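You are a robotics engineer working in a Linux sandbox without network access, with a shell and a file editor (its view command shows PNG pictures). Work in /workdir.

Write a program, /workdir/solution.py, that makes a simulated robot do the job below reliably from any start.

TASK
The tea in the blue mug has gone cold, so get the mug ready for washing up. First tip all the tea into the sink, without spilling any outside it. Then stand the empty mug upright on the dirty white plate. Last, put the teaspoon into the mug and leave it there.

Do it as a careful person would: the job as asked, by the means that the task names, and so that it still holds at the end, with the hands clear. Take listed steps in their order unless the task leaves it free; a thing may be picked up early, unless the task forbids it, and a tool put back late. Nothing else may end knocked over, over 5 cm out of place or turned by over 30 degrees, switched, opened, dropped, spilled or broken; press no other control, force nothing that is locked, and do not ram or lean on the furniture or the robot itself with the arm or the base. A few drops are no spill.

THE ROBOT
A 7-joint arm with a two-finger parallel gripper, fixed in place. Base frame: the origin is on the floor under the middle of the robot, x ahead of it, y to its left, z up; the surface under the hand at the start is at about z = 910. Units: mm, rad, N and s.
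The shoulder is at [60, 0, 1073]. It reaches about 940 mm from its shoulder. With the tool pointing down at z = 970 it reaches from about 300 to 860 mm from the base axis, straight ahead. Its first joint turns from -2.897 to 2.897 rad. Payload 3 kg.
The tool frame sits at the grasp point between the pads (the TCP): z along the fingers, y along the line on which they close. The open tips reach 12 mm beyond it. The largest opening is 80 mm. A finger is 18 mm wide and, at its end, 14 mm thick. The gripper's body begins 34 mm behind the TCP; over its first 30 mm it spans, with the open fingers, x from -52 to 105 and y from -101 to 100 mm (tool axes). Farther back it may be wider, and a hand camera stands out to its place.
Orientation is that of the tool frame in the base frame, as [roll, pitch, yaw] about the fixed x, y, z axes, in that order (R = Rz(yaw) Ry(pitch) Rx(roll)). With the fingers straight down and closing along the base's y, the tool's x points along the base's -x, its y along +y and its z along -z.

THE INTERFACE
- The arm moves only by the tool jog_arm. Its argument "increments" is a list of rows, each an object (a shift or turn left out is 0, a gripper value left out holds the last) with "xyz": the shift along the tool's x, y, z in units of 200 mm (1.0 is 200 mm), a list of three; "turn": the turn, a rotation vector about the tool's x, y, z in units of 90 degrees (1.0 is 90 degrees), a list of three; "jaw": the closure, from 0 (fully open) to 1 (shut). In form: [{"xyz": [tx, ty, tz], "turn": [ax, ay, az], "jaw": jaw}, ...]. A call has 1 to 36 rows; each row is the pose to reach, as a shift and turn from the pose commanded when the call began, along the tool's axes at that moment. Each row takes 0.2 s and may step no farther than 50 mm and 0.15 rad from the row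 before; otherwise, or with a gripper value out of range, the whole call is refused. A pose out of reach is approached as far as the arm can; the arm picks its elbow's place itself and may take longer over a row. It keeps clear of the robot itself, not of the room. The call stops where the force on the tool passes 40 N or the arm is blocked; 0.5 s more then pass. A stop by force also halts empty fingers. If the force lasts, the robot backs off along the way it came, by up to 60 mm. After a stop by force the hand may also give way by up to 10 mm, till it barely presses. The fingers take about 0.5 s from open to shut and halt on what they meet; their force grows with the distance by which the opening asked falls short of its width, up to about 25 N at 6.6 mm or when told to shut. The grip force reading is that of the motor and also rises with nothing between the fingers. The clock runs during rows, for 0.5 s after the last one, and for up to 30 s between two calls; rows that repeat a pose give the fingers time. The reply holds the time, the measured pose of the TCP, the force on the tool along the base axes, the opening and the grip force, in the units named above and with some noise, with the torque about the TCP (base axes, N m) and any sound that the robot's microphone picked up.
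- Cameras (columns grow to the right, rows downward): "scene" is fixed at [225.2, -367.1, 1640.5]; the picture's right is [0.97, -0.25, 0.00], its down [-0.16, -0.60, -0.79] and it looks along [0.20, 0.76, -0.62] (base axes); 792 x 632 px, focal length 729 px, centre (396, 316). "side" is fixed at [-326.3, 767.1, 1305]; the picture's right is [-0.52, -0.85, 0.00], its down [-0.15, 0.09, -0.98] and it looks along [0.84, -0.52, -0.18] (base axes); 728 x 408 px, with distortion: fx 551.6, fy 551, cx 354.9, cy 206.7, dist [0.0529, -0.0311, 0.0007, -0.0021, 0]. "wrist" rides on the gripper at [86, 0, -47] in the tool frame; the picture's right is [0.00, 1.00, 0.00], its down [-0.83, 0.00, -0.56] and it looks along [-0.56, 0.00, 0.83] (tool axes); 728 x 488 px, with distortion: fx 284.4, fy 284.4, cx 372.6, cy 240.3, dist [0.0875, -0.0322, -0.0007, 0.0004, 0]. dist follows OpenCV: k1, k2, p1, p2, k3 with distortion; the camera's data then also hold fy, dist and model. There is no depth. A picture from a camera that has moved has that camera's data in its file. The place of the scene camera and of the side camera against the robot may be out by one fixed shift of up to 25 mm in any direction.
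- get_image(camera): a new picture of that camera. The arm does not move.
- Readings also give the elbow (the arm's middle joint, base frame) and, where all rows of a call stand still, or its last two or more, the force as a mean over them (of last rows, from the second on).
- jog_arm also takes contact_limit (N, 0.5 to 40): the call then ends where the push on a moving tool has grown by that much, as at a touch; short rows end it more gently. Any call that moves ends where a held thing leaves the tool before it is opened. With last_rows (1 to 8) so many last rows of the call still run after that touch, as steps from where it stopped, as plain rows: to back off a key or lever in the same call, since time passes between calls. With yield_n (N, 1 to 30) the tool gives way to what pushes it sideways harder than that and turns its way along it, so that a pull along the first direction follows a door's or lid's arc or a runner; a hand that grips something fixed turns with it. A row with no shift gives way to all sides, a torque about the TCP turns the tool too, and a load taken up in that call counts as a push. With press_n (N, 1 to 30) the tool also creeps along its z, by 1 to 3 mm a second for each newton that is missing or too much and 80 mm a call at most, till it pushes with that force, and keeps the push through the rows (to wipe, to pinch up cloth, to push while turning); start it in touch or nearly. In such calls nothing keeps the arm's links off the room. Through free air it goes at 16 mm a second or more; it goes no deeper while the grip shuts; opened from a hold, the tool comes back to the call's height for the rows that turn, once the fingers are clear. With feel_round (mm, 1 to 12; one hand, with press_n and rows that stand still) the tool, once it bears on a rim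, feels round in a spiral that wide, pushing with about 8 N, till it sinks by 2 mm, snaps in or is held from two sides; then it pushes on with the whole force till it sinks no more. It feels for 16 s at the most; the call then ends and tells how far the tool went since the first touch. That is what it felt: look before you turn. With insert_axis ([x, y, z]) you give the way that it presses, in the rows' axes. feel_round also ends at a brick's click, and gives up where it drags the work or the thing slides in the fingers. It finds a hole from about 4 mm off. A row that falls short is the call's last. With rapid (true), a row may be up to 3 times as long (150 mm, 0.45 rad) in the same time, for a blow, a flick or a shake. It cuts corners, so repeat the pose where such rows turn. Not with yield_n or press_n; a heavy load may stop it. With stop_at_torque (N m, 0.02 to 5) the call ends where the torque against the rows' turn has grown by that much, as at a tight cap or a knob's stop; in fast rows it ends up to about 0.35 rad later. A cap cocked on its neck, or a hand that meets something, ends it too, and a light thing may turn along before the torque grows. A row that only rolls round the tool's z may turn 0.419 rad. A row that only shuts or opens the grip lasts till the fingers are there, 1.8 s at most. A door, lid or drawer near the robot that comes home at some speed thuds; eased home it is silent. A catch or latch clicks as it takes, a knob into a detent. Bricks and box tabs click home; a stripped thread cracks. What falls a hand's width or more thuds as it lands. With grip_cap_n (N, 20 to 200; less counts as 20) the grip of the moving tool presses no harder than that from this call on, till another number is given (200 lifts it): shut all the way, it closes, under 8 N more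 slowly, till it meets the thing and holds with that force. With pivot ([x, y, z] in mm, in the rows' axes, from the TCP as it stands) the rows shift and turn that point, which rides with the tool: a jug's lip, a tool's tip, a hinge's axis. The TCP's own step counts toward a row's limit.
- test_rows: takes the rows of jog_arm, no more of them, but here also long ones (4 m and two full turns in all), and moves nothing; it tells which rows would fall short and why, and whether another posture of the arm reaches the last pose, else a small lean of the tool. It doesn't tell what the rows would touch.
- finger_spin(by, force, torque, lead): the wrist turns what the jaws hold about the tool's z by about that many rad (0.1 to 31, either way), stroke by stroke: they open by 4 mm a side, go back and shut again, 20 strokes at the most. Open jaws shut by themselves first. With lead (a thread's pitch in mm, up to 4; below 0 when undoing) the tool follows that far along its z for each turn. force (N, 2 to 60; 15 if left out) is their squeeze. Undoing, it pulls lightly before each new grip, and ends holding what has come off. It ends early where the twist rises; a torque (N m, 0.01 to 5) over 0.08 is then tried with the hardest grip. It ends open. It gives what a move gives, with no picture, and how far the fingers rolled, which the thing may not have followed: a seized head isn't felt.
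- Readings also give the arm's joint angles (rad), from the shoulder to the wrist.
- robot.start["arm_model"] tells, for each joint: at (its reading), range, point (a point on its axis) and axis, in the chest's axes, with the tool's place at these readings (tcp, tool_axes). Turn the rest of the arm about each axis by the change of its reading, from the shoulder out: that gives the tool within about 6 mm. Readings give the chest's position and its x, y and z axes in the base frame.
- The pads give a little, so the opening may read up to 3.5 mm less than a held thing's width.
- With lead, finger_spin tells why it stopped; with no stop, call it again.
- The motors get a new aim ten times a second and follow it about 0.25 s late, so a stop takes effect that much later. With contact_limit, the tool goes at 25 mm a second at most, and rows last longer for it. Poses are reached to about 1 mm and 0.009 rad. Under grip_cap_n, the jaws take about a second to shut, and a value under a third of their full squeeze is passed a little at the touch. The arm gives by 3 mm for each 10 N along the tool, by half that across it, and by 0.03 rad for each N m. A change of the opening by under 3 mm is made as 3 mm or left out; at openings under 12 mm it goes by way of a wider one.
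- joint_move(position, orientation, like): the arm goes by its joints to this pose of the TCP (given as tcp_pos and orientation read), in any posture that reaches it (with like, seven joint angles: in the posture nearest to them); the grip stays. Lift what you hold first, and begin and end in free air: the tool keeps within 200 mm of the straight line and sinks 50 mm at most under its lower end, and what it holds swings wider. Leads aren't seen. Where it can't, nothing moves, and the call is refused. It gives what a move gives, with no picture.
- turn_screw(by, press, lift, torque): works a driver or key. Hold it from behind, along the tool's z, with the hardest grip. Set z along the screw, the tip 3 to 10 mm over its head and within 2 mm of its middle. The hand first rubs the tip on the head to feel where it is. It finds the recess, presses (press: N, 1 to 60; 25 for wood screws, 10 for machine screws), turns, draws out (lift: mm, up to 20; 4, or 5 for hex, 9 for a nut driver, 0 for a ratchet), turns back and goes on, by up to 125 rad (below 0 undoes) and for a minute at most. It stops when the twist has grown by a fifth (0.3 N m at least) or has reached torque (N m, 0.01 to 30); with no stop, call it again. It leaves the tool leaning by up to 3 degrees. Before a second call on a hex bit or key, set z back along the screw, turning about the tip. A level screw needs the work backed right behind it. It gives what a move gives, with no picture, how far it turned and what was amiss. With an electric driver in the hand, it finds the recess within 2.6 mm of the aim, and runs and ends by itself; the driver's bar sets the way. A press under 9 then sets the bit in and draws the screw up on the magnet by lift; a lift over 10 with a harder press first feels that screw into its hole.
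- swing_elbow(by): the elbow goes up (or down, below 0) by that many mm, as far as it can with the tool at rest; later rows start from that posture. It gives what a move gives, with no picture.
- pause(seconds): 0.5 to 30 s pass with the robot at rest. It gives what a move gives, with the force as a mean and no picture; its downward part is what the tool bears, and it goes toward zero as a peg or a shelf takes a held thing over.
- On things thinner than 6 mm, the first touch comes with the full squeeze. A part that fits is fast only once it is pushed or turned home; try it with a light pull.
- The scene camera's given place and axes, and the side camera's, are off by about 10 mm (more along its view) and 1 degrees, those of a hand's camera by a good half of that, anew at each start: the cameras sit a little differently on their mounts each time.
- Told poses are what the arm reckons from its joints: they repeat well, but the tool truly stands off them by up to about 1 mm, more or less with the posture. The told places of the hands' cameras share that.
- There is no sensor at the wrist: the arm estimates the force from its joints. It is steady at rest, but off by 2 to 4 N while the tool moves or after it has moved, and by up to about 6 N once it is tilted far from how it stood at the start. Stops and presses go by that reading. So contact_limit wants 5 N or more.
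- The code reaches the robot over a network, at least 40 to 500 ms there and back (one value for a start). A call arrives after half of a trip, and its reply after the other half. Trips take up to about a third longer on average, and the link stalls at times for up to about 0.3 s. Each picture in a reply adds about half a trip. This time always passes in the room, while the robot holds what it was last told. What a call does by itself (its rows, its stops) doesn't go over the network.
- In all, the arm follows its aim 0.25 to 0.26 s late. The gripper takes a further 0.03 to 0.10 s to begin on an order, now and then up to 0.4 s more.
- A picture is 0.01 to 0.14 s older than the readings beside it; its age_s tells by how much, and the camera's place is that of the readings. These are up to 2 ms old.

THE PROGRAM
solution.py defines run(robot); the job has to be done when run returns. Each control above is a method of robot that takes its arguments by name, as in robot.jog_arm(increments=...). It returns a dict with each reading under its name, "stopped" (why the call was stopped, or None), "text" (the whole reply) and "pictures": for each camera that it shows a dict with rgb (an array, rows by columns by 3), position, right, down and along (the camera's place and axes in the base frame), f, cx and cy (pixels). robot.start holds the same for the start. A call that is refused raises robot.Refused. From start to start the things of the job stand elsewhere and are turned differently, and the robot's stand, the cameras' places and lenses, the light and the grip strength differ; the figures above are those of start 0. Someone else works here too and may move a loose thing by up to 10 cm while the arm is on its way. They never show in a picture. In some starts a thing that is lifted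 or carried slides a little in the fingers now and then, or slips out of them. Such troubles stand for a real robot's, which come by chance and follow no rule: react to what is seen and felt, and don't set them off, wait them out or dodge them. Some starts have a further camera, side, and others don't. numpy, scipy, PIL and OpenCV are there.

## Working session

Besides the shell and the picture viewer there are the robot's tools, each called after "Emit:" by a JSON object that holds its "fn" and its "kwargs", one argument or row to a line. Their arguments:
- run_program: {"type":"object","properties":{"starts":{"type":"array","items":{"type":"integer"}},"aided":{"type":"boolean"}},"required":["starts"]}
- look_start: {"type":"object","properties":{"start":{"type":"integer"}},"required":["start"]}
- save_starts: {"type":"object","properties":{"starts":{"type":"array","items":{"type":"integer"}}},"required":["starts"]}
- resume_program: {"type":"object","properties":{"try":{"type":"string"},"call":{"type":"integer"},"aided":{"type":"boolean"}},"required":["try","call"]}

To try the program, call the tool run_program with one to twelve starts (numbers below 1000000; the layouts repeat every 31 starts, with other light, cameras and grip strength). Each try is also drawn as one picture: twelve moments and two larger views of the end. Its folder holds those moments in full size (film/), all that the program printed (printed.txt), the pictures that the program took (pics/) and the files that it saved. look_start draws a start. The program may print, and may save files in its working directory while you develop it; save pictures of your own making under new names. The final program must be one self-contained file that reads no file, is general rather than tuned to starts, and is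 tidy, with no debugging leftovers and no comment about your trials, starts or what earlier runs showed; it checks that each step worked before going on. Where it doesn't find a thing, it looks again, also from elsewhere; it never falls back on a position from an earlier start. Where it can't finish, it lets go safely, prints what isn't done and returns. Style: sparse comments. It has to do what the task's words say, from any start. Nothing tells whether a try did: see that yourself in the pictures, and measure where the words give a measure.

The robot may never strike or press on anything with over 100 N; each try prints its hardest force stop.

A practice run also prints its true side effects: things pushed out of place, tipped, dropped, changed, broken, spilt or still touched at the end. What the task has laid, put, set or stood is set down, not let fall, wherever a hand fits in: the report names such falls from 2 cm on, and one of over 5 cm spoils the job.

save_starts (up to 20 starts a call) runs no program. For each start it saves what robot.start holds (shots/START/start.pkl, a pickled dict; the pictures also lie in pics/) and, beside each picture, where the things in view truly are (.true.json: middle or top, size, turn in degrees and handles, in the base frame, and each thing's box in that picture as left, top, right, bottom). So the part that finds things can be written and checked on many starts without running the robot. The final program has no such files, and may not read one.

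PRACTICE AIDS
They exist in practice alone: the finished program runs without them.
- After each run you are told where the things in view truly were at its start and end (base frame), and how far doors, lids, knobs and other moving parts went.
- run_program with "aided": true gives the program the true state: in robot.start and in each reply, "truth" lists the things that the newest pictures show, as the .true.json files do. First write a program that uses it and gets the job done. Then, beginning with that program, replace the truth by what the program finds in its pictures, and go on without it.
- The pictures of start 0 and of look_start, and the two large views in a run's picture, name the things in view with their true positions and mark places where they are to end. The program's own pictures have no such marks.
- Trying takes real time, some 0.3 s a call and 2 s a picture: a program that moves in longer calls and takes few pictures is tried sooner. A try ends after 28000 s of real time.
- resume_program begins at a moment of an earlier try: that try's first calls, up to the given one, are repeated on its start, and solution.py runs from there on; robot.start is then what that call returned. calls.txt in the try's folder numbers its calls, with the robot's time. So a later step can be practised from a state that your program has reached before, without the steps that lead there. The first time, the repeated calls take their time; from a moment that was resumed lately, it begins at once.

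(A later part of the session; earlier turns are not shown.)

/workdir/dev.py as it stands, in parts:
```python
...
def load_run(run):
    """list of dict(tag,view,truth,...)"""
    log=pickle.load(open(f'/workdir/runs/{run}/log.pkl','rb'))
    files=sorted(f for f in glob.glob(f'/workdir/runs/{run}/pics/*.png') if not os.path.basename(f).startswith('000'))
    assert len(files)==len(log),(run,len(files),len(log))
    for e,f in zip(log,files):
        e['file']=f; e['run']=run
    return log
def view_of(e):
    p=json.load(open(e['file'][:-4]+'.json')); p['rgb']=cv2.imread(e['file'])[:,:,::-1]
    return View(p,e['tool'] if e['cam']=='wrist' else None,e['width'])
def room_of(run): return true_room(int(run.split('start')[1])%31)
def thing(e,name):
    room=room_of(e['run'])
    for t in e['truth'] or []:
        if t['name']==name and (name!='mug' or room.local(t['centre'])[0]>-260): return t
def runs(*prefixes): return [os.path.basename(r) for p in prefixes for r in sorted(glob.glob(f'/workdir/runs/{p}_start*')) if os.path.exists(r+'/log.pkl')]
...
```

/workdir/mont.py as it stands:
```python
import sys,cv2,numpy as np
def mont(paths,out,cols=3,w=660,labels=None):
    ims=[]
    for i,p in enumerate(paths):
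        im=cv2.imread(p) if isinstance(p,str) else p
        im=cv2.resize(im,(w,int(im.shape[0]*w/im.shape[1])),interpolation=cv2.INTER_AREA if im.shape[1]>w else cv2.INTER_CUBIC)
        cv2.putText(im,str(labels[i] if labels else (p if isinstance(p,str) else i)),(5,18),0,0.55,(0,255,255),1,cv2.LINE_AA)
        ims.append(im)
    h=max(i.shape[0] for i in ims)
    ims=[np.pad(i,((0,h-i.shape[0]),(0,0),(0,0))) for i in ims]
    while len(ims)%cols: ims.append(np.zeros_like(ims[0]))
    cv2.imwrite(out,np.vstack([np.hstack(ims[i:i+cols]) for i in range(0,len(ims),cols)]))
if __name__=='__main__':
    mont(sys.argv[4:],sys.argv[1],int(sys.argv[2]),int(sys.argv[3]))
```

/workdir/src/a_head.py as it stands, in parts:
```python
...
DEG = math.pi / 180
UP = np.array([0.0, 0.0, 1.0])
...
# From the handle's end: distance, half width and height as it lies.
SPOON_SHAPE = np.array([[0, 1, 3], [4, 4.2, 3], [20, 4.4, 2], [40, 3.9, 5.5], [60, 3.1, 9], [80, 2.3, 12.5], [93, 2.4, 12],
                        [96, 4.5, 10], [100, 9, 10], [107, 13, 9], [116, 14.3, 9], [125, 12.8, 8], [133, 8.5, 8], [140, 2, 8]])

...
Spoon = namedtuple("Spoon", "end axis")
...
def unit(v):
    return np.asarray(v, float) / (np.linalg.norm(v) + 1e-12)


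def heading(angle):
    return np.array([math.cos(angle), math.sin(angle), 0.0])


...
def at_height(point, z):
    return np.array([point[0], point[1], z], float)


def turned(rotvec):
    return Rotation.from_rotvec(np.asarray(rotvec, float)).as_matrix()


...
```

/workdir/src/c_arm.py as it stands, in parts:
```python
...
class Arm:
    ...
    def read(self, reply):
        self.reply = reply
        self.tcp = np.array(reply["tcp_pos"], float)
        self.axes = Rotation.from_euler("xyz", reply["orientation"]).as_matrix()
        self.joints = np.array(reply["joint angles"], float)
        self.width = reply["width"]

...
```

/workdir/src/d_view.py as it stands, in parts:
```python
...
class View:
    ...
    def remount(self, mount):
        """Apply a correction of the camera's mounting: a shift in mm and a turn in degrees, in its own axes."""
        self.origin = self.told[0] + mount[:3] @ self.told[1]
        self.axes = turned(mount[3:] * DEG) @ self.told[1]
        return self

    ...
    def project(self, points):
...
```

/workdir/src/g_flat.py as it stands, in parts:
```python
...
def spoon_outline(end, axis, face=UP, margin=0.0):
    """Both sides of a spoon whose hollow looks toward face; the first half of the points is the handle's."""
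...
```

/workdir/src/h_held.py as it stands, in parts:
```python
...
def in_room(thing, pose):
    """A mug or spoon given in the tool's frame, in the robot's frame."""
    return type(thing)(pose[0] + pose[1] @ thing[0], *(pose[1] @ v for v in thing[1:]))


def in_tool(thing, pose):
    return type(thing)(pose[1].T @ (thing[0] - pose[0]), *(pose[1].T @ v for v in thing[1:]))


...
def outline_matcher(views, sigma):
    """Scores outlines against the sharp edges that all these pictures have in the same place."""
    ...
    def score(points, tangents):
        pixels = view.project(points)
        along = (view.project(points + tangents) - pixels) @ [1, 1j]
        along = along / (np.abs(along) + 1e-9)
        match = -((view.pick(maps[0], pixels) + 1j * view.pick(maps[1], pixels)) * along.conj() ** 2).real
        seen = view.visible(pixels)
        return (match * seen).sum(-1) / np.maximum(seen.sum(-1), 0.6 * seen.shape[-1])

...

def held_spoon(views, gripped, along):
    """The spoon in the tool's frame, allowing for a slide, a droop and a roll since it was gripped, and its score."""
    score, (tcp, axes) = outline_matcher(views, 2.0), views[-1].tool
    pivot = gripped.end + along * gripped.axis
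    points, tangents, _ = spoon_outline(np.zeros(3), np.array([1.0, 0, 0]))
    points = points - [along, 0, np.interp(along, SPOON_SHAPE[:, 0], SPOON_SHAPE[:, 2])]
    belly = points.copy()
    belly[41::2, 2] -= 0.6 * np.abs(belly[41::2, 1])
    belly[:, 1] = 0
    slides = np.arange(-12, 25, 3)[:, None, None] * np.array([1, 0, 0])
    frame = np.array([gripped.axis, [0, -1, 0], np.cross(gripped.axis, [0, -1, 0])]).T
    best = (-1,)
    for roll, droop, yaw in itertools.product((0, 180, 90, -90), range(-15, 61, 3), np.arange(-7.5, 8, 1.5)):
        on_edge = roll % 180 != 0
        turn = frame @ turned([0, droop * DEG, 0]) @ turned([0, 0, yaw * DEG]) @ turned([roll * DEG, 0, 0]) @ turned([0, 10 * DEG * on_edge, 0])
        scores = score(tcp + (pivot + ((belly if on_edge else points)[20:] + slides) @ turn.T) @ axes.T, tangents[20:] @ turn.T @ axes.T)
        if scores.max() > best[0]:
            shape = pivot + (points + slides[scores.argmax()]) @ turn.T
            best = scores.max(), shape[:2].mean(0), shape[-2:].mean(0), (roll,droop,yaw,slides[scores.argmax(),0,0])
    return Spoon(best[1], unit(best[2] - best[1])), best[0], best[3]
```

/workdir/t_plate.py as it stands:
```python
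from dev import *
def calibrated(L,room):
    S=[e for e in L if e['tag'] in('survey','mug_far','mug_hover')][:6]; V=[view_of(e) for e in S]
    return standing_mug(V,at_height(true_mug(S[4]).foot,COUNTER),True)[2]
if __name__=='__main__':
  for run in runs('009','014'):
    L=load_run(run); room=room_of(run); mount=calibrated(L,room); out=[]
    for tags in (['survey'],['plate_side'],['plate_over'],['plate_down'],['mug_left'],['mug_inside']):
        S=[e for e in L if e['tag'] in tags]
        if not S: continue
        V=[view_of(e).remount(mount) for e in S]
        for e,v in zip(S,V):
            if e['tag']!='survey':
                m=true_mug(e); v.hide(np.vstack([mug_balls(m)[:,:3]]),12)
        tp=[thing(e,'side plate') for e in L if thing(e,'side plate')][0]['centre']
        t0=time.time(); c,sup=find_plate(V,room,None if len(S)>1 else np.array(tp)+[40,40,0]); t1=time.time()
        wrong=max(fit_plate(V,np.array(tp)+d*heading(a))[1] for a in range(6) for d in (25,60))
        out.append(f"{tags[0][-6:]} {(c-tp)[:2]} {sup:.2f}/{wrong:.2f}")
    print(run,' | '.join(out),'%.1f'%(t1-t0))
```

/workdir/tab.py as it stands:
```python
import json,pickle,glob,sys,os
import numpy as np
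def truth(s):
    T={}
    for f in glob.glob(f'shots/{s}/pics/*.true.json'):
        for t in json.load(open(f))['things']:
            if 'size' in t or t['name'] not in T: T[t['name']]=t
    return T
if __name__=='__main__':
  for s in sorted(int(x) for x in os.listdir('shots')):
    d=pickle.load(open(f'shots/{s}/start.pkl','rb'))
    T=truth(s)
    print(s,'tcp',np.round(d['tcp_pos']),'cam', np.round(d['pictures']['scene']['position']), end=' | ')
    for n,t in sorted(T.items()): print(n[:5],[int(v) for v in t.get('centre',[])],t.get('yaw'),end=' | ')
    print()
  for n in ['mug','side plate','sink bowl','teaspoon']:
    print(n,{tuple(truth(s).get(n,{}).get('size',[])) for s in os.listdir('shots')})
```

View /workdir/v/a1.png

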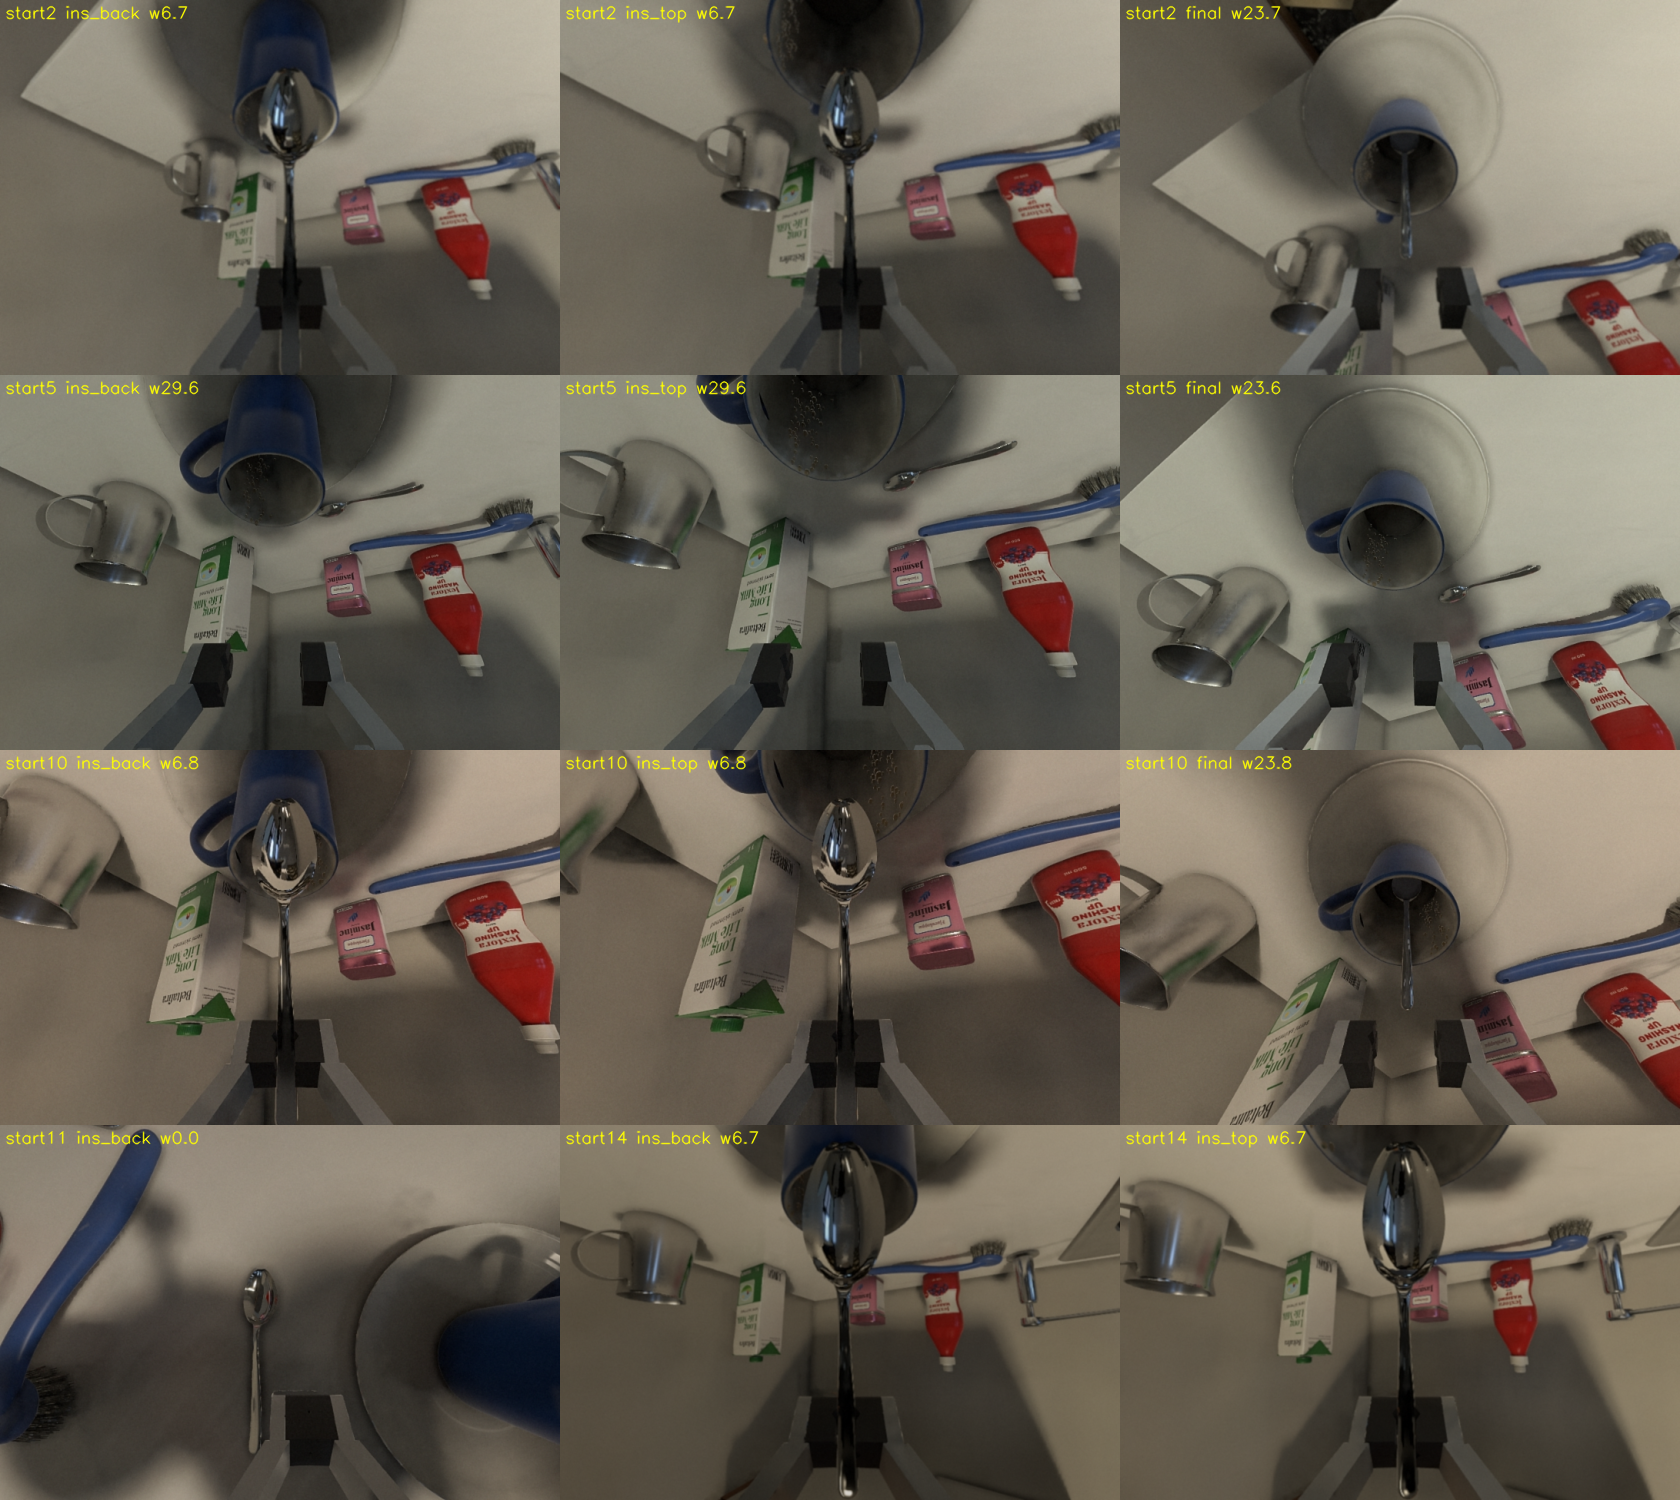

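```bash
cd /workdir && cat > /tmp/m2.py <<'E'
import sys; sys.path.insert(0,'/workdir')
from dev import *
fs=[];lb=[]
for run in runs('008','009','014'):
    L=load_run(run)
    for e in L:
        if e['tag'] in('spoon_lift','ins_back','ins_top') and 0.6<e['width']<4:
            fs.append(e['file']); lb.append(f"{run[4:]} {e['tag']} w{e['width']}")
print(lb)
mont(fs,'v/a1.png',3,560,lb)
E
python /tmp/m2.py; cat runs/013_start2/printed.txt | head -40; ls runs/013_start2/pics | wc -l
```

```text
['start5 spoon_lift w1.2', 'start5 spoon_lift w1.6', 'start9 ins_back w1.5', 'start9 ins_top w1.5']
(40, 36, 0, 0, 0) from tilt 0 z 925.5 dz 0.9 w 6.6 6.6 lifted 30.0 tilt 1 yaw err -1 [20.  0. 28.]
(40, 50, 0, 0, 0) from tilt 0 z 925.5 dz 1.0 w 6.1 6.1 lifted 30.0 tilt 0 yaw err 0 [ 9.  0. 20.]
(40, 50, 0, 4, 0) from tilt 0 z 925.4 dz 1.4 w 6.1 6.1 lifted 30.0 tilt 4 yaw err -3 [ 9.  0. 20.]
(40, 50, 15, 0, 0) from tilt 0 z 925.4 dz 2.6 w 1.8 1.9 lifted 32.0 tilt 86 yaw err -10 [10.  3. 19.]
(40, 58, -25, 0, 0) from tilt 0 z 925.3 dz 1.0 w 2.1 2.1 lifted 34.0 tilt 93 yaw err 9 [ 7. -3. 12.]
(20, 50, 0, -4, 0) from tilt 0 z 925.1 dz 1.0 w 5.8 5.8 lifted 30.0 tilt 7 yaw err 2 [16. -0. 15.]
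(0, 50, 0, 0, 0) from tilt 5 z 922.5 dz 1.2 w 6.3 6.3 lifted 30.0 tilt 5 yaw err 0 [20. -1.  7.]
(0, 50, 20, 0, 0) from tilt 5 z 922.8 dz 0.7 w 1.7 1.7 lifted 34.0 tilt 87 yaw err -10 [21.  3.  3.]
(0, 36, 0, 3, 0) from tilt 0 z 922.7 dz 0.9 w 7.1 7.1 lifted 30.0 tilt 2 yaw err 0 [34. -0.  7.]
(0, 80, 30, 0, 0) from tilt 0 z 922.6 dz 0.8 w 1.9 1.9 lifted 37.0 tilt 89 yaw err -8 [-9.  3.  0.]
(0, 80, -45, 0, 0) from tilt 13 z 934.0 dz 2.8 w 0.0 0.0 lifted 0.0 tilt 13 yaw err 43 [-7. 15. 48.]
(0, 80, 60, 0, 0) from tilt 13 z 934.1 dz 2.8 w 0.0 0.0 lifted 0.0 tilt 18 yaw err -65 [ -2. -19.  48.]
(0, 58, 40, 0, 0) from tilt 18 z 922.6 dz 1.3 w 1.9 1.9 lifted 33.0 tilt 87 yaw err -10 [13.  3.  4.]
(50, 50, 0, 0, 0) from tilt 18 z 925.0 dz 1.0 w 5.6 5.6 lifted 30.0 tilt 18 yaw err 1 [ 6. -1. 21.]
58
```

View /workdir/v/a1.png

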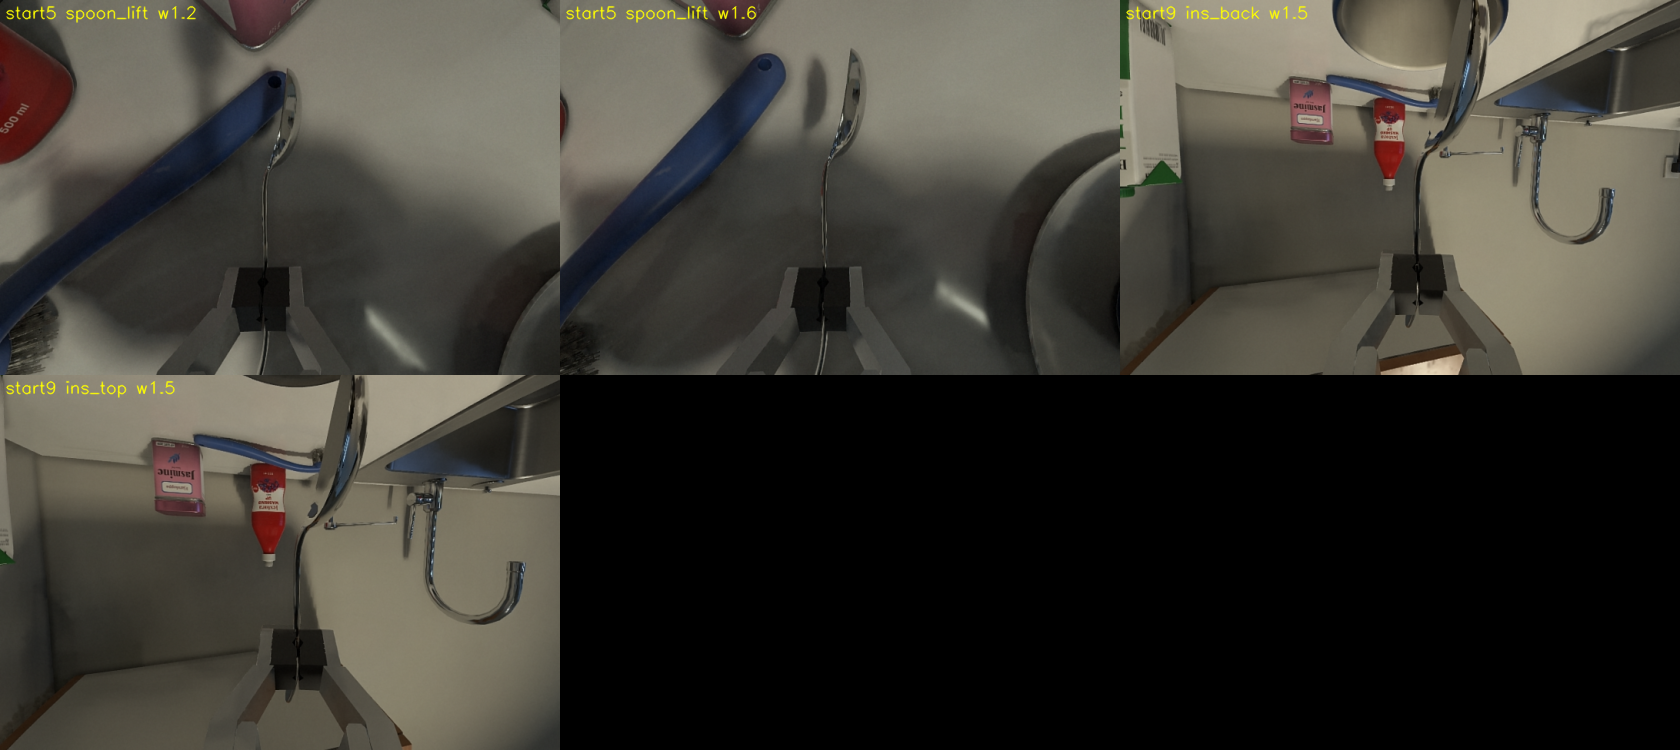

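View /workdir/v/a2.png

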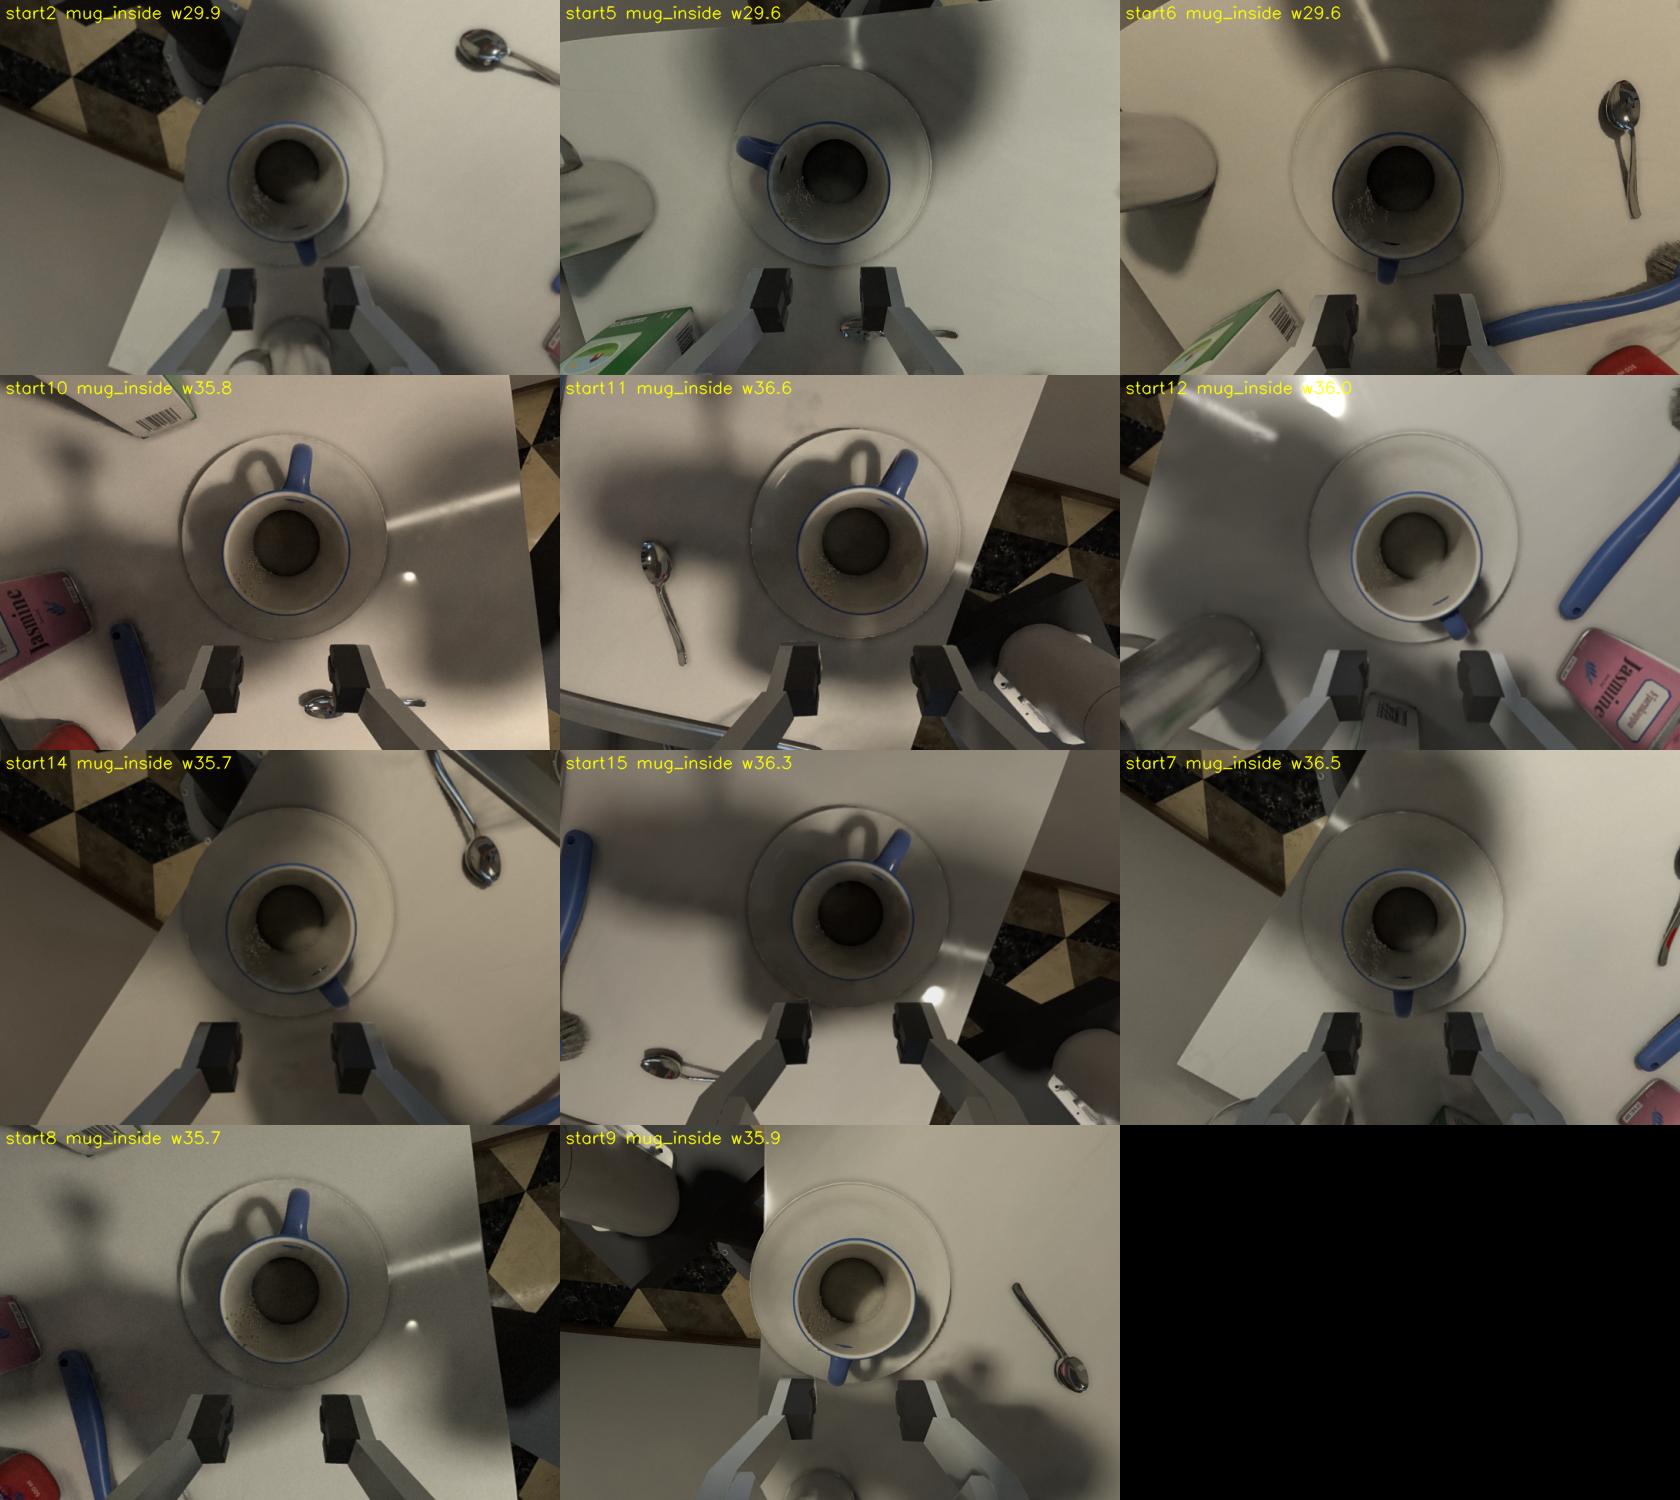

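```bash
cd /workdir && python - <<'E'
s=open('src/h_held.py').read()
i=s.index('def held_spoon')
s=s[:i]+'''def held_spoon(views, gripped, along):
    """The spoon in the tool's frame, allowing for a slide, a droop and a roll since it was gripped, and its score."""
    score, (tcp, axes) = outline_matcher(views, 2.0), views[-1].tool
    on_edge = views[-1].opening < 3.5
    forward = np.array([1.0, 0, 0])
    points, tangents, _ = spoon_outline(-along * forward, forward)
    points[:, 2] -= np.interp(along, SPOON_SHAPE[:, 0], SPOON_SHAPE[:, 2])
    if on_edge:
        points[41::2, 2] -= 0.62 * np.abs(points[41::2, 1])
        points[:, 1] = 0
        tangents = np.gradient(points.reshape(-1, 2, 3), axis=0).reshape(-1, 3)
        tangents /= np.linalg.norm(tangents, axis=1, keepdims=True)
    pivot = gripped.end + along * gripped.axis
    frame = np.array([gripped.axis, [0, -1, 0], np.cross(gripped.axis, [0, -1, 0])]).T
    slides = np.arange(-12, 31, 2)
    best = (-math.inf,)
    for roll, droop, yaw in itertools.product((90, -90) if on_edge else (0,), range(-16, 71, 2), np.arange(-5, 5.1, 1)):
        turn = frame @ turned([0, droop * DEG, 0]) @ turned([0, 0, yaw * DEG]) @ turned([roll * DEG, 0, 0]) \\
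            @ turned([0, 10 * DEG * on_edge, 0])
        shapes = pivot + (points + slides[:, None, None] * forward) @ turn.T
        sides = [score(tcp + shapes[:, k::2] @ axes.T, tangents[k::2] @ turn.T @ axes.T) for k in (40, 41)]
        scores = np.sqrt(np.prod(np.maximum(sides, 0), axis=0))
        likely = scores * (1 - 0.004 * abs(droop) - 0.005 * np.abs(slides))
        k = likely.argmax()
        if likely[k] > best[0]:
            best = likely[k], scores[k], shapes[k, :2].mean(0), shapes[k, -2:].mean(0), (roll,droop,yaw,slides[k])
    return Spoon(best[2], unit(best[3] - best[2])), best[1], best[4]
'''
open('src/h_held.py','w').write(s)
E
cat > t_hs.py <<'E'
from dev import *
from t_plate import calibrated
k=0; ims=[]
for run in runs('009','014'):
    L=load_run(run); room=room_of(run); mount=calibrated(L,room); out=[]
    for i,e in enumerate(L):
        if e['tag']=='spoon_shut':
            t=thing(e,'teaspoon'); u=unit(at_height(e['tool'][1][:,0],0)); along=70-(np.array(t['centre'])-e['tool'][0])@u
            g=in_tool(Spoon(at_height(e['tool'][0]-along*u,915.5),u),e['tool'])
        if e['tag'] in('spoon_lift','ins_back','ins_top') and e['width']>0.6 and e['width']<12:
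            for S in [[e]]+[[L[i-1],e]]*(e['tag']=='ins_top'):
                V=[view_of(x).remount(mount) for x in S]
                t0=time.time(); sp,sc,p=held_spoon(V,g,along); t1=time.time()
                piv=g.end+along*g.axis; ax=turned([0,15*DEG,0])@g.axis
                sp2,sc2,p2=held_spoon(V,Spoon(piv-(along+10)*ax,ax),along+10)
                t=thing(e,'teaspoon'); c=e['tool'][1].T@(np.array(t['centre'])-e['tool'][0])
                out.append(f"{e['tag'][-4:]}{len(S)} {sc:.2f} {[int(x) for x in p]} {np.round(sp.end+70*sp.axis-c)} d{np.linalg.norm(sp2.end+140*sp2.axis-sp.end-140*sp.axis):.0f}")
    if out: print(run,' | '.join(out),'%.1f'%(t1-t0))
E
python t_hs.py
```

```text
009_start2 lift1 0.22 [0, 2, -3, 2] [1. 2. 4.] d0 | back1 0.47 [0, 4, -3, 4] [2. 2. 6.] d0 | _top1 0.33 [0, -2, 0, 0] [1. 1. 1.] d0 | _top2 0.32 [0, -2, 0, 0] [1. 1. 1.] d17 0.4
009_start5 lift1 0.51 [-90, 0, 3, 2] [-0.  0.  6.] d6 | lift1 0.54 [-90, -6, 2, 0] [-0.  0.  2.] d6 0.6
014_start10 lift1 0.36 [0, -2, 0, 0] [3. 0. 0.] d4 | back1 0.40 [0, 2, 0, 6] [5. 1. 7.] d0 | _top1 0.34 [0, 10, -2, 16] [ 6.  2. 18.] d0 | _top2 0.31 [0, 2, 0, 6] [4. 1. 6.] d0 0.3
014_start11 lift1 0.37 [0, 6, 0, 4] [2. 0. 7.] d6 0.3
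014_start14 lift1 0.42 [0, 0, 2, 4] [ 4. -1.  4.] d0 | back1 0.48 [0, -2, 3, 2] [ 3. -1.  2.] d0 | _top1 0.42 [0, -2, 3, 2] [ 3. -1.  2.] d0 | _top2 0.43 [0, -2, 3, 2] [ 3. -1.  2.] d0 0.4
014_start15 lift1 0.43 [0, -2, -1, 0] [2. 0. 0.] d0 | back1 0.42 [0, 4, -3, 4] [2. 3. 6.] d0 | _top1 0.42 [0, 4, -1, 8] [5. 1. 9.] d0 | _top2 0.40 [0, 2, -1, 6] [4. 1. 6.] d10 0.3
014_start7 lift1 0.44 [0, 0, 0, 0] [ 2. -0.  2.] d0 | back1 0.41 [0, -2, 0, 2] [3. 1. 1.] d3 | _top1 0.38 [0, 0, 0, 0] [ 2. -0.  2.] d3 | _top2 0.36 [0, 14, -3, 4] [ 3.  2. 11.] d0 0.6
014_start9 lift1 0.39 [0, 4, -3, 4] [5. 1. 5.] d0 | back1 0.64 [-90, 20, -4, 4] [1. 6. 8.] d6 | _top1 0.65 [-90, 22, -4, 4] [-0.  6. 10.] d3 | _top2 0.57 [-90, 20, -4, 4] [0. 6. 9.] d3 0.8
```

```bash
cd /workdir && cat > t_hs2.py <<'E'
from dev import *
from t_plate import calibrated
ims=[];lb=[]
for run in runs('009','014'):
    L=load_run(run); room=room_of(run); mount=calibrated(L,room)
    for i,e in enumerate(L):
        if e['tag'] in('spoon_lift','ins_back') and e['width']>4 and e['width']<12:
            t=thing(e,'teaspoon'); 
            v=view_of(e).remount(mount); im=cv2.resize(np.clip(v.rgb[:,:,::-1]*1.5,0,255).astype(np.uint8),None,fx=2,fy=2,interpolation=cv2.INTER_CUBIC)
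            if e['tag']=='spoon_lift':
                u=heading(t['yaw']*DEG); sp=Spoon(at_height(np.array(t['centre'])-70*u,t['foot_top_z'][0]),u); g=in_tool(sp,e['tool']); f=e['tool'][1].T@UP
            sp=in_room(g,e['tool'])
            for p in v.project(spoon_outline(sp.end,sp.axis,e['tool'][1]@f)[0]): cv2.circle(im,tuple(np.round(p*2+0.5).astype(int)),2,(0,255,0),-1)
            ims.append(im[:700,545:945]); lb.append(run[4:]+e['tag'])
mont(ims,'v/a1.png',6,300,lb)
E
python t_hs2.py
```

```text
(no output)
```

View /workdir/v/a1.png

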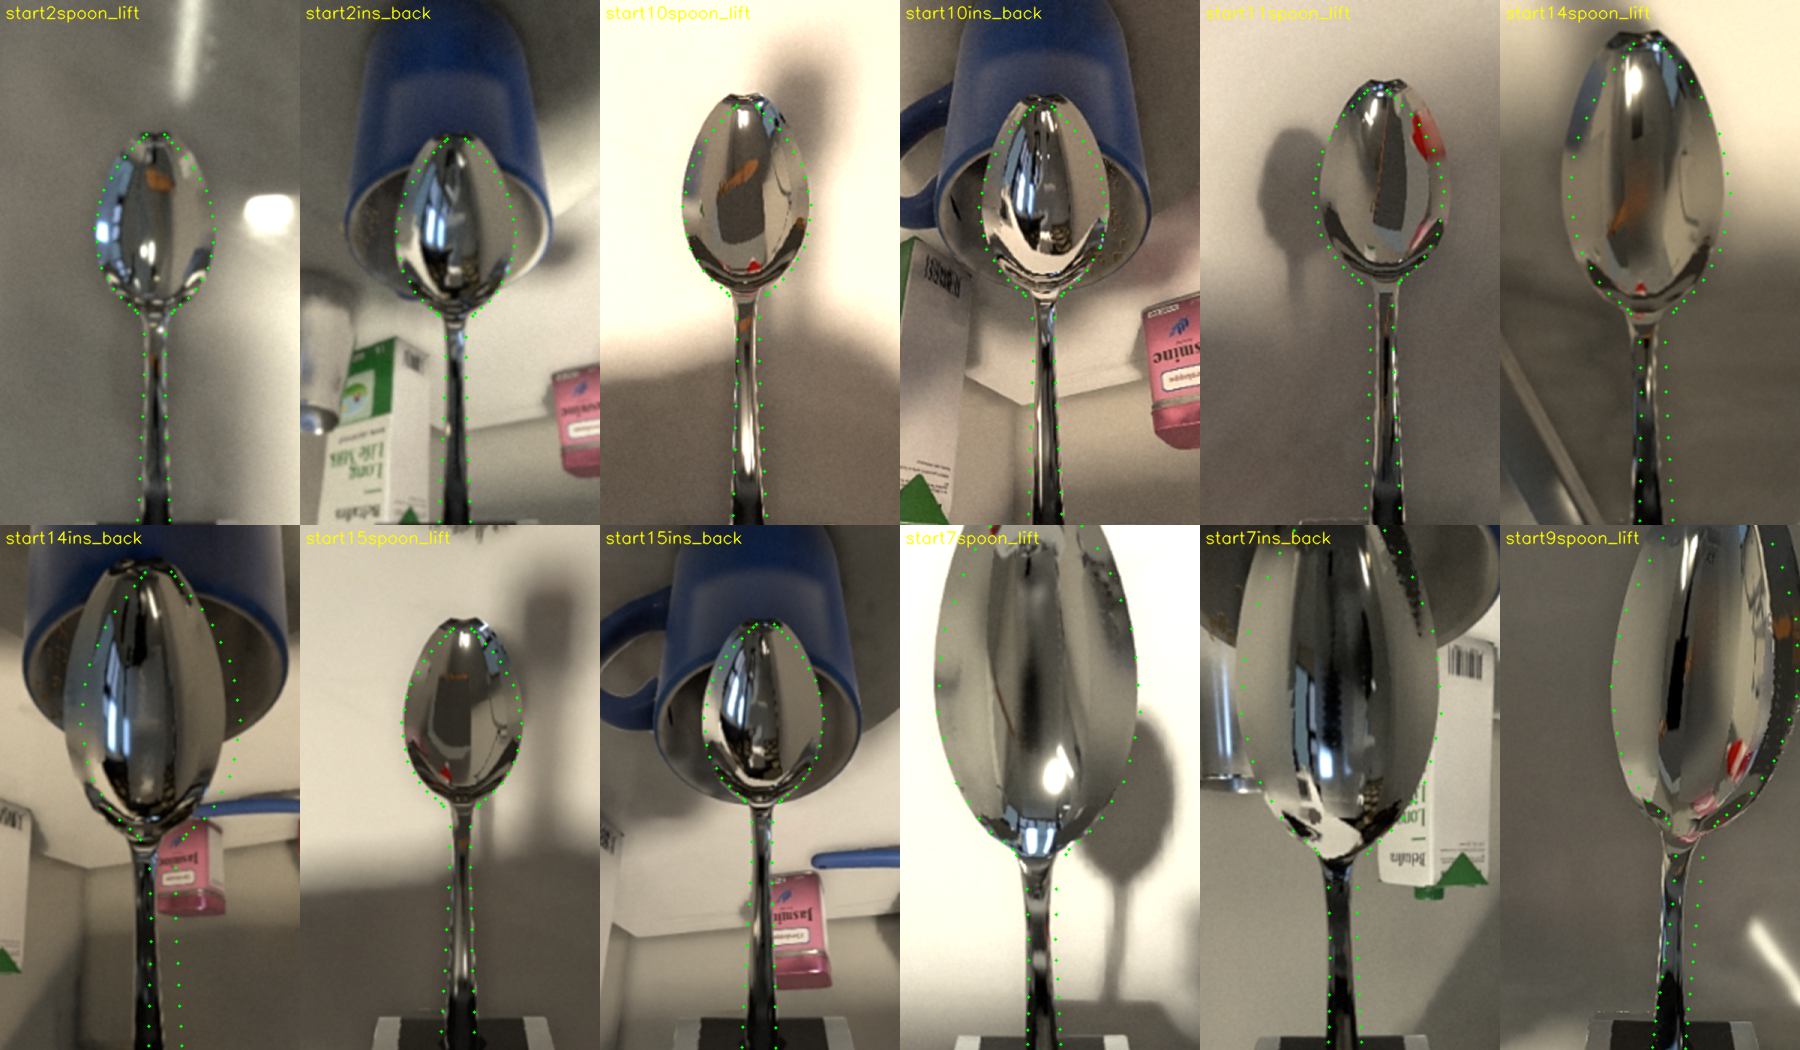

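```bash
cd /workdir && python - <<'E'
s=open('src/a_head.py').read()
s=s.replace('''[80, 2.3, 12.5], [93, 2.4, 12],
                        [96, 4.5, 10], [100, 9, 10], [107, 13, 9], [116, 14.3, 9], [125, 12.8, 8], [133, 8.5, 8], [140, 2, 8]])''','''[80, 2.1, 12.5], [93, 2.2, 12],
                        [96, 3.2, 10], [98, 6.3, 10], [101, 9.4, 10], [107, 13, 9], [116, 14.3, 9], [125, 13.2, 8],
                        [133, 9.6, 8], [138, 5.8, 8], [141, 2, 8]])''')
open('src/a_head.py','w').write(s)
s=open('src/h_held.py').read()
s=s.replace("likely = scores * (1 - 0.004 * abs(droop) - 0.005 * np.abs(slides))","likely = scores * (0.7 + 0.3 * np.exp(-(droop / 8) ** 2 - (slides / 8) ** 2))")
open('src/h_held.py','w').write(s)
E
python t_hs.py
```

```text
009_start2 lift1 0.22 [0, -2, -1, 0] [1. 0. 1.] d0 | back1 0.47 [0, -2, -1, 0] [2. 0. 1.] d0 | _top1 0.40 [0, 0, 0, 0] [0. 1. 2.] d4 | _top2 0.41 [0, -2, 0, 0] [1. 1. 1.] d0 0.4
009_start5 lift1 0.52 [-90, -2, 3, 0] [-1.  0.  4.] d2 | lift1 0.56 [-90, -4, 2, 0] [-1.  0.  3.] d6 0.6
014_start10 lift1 0.40 [0, 0, 0, 0] [2. 0. 1.] d2 | back1 0.38 [0, -2, 0, 0] [2. 1. 1.] d28 | _top1 0.31 [0, 0, 0, 2] [2. 1. 3.] d25 | _top2 0.31 [0, 0, 0, 2] [2. 1. 3.] d25 0.3
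014_start11 lift1 0.33 [0, 0, -1, 0] [2. 1. 1.] d13 0.3
014_start14 lift1 0.44 [0, -2, 2, 0] [ 1. -1.  2.] d0 | back1 0.48 [0, 0, 3, 2] [ 2. -1.  3.] d4 | _top1 0.43 [0, 0, 3, 2] [ 3. -1.  4.] d0 | _top2 0.44 [0, 0, 3, 2] [ 3. -1.  4.] d0 0.6
014_start15 lift1 0.48 [0, -2, -1, 0] [2. 0. 0.] d0 | back1 0.43 [0, 0, -1, 0] [1. 1. 1.] d0 | _top1 0.46 [0, 0, -1, 0] [1. 1. 1.] d0 | _top2 0.43 [0, 0, -1, 0] [1. 1. 1.] d0 0.6
014_start7 lift1 0.56 [0, 0, 0, 0] [ 2. -0.  2.] d3 | back1 0.44 [0, -2, 0, 0] [1. 1. 1.] d0 | _top1 0.45 [0, -2, 0, 0] [ 2. -0.  1.] d0 | _top2 0.40 [0, -2, 0, 0] [ 2. -0.  1.] d0 0.5
014_start9 lift1 0.35 [0, 0, -2, 0] [ 2. -0.  2.] d4 | back1 0.64 [-90, 22, -4, 4] [0. 6. 9.] d11 | _top1 0.49 [-90, -2, 3, 0] [ 1.  2. -3.] d43 | _top2 0.59 [-90, 22, -4, 4] [-0.  6. 10.] d11 0.7
```

```bash
cd /workdir && cat > /tmp/m3.py <<'E'
import sys; sys.path.insert(0,'/workdir')
from dev import *
fs=[];lb=[]
for run in ['014_start8','014_start9','014_start10','009_start4']:
    L=load_run(run)
    for tag in ['mug_shut','mug_over','poured','plate_side']:
        es=[e for e in L if e['tag']==tag]
        if es: fs.append(es[-1]['file']); lb.append(f"{run[4:]} {tag} w{es[-1]['width']}")
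mont(fs,'v/a1.png',4,450,lb)
E
python /tmp/m3.py; ls runs/010_start4 runs/011_start4/pics runs/012_start4/pics; cat runs/012_start4/printed.txt | head -20
```

```text
runs/010_start4:
calls.txt
film
film.png
pics
printed.txt
solution.py

runs/011_start4/pics:
026_wrist.json
026_wrist.png
028_wrist.json
028_wrist.png
030_wrist.json
030_wrist.png
032_wrist.json
032_wrist.png
035_wrist.json
035_wrist.png
037_wrist.json
037_wrist.png
039_wrist.json
039_wrist.png
041_wrist.json
041_wrist.png
043_wrist.json
043_wrist.png
046_wrist.json
046_wrist.png

runs/012_start4/pics:
020_wrist.json
020_wrist.png
022_wrist.json
022_wrist.png
025_wrist.json
025_wrist.png
027_wrist.json
027_wrist.png
029_wrist.json
029_wrist.png
031_wrist.json
031_wrist.png
034_wrist.json
034_wrist.png
036_wrist.json
036_wrist.png
038_wrist.json
038_wrist.png
041_wrist.json
041_wrist.png
043_wrist.json
043_wrist.png
045_wrist.json
045_wrist.png
047_wrist.json
047_wrist.png
050_wrist.json
050_wrist.png
052_wrist.json
052_wrist.png
0 31.6 [376.8, 395.5, 989.4] 36.0 0.1 [-0.8, -0.7, 1.8] None [(array([-17.7, -31.7,  32.4]), 0)]
deep 33.0 [376.6, 395.8, 977.0] 36.0 0.0 [-0.3, -0.9, 1.8] None [(array([-17.8, -32. ,  20. ]), 0)]
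shut 34.6 [377.0, 395.4, 977.8] 6.0 25.1 [0.6, -1.3, 1.5] None [(array([-17.6, -31.2,  20.1]), 0)]
up 36.1 [376.2, 395.6, 1002.1] 6.0 25.0 [0.2, -0.7, -5.2] None [(array([-17.4, -31.4,  20.2]), 1)]
0 37.6 [360.0, 411.8, 1001.9] 6.0 25.4 [-0.4, -0.5, -4.5] None [(array([-17.5, -31.7,  21. ]), 1)]
1 39.0 [342.9, 428.3, 1001.5] 6.0 25.3 [0.2, -0.9, -4.4] None [(array([-17.8, -31.3,  20.6]), 1)]
2 40.5 [327.1, 444.9, 1001.7] 5.5 25.3 [0.7, -1.8, -4.2] None [(array([-17. , -30.4,  23.8]), 1)]
3 42.0 [310.3, 461.4, 1003.1] 4.5 24.7 [-0.5, -0.8, 1.1] None [(array([-16.1, -29. ,  43.4]), 0)]
4 44.2 [294.2, 477.2, 1001.9] 4.2 24.6 [-0.3, -1.9, -0.5] None [(array([-16.9, -28.5,  43.9]), 2)]
5 45.6 [278.0, 493.5, 1002.2] 4.2 25.0 [-1.1, -1.2, 0.0] None [(array([-16.6, -27.5,  50.2]), 2)]
6 47.1 [260.8, 510.0, 1001.5] 4.2 25.6 [-0.3, -1.3, 1.0] None [(array([-16.5, -28. ,  50.5]), 2)]
7 48.5 [244.3, 525.7, 1002.0] 4.2 24.6 [0.4, -1.5, 0.0] None [(array([-16.2, -27.5,  50. ]), 2)]
8 50.0 [228.2, 543.1, 1001.9] 4.2 24.4 [0.1, -0.5, -0.2] None [(array([-16.1, -27.9,  50.9]), 2)]
9 51.5 [211.5, 558.3, 1001.5] 4.2 25.5 [0.8, -0.5, 0.0] None [(array([-17.1, -27.5,  50.5]), 2)]
```

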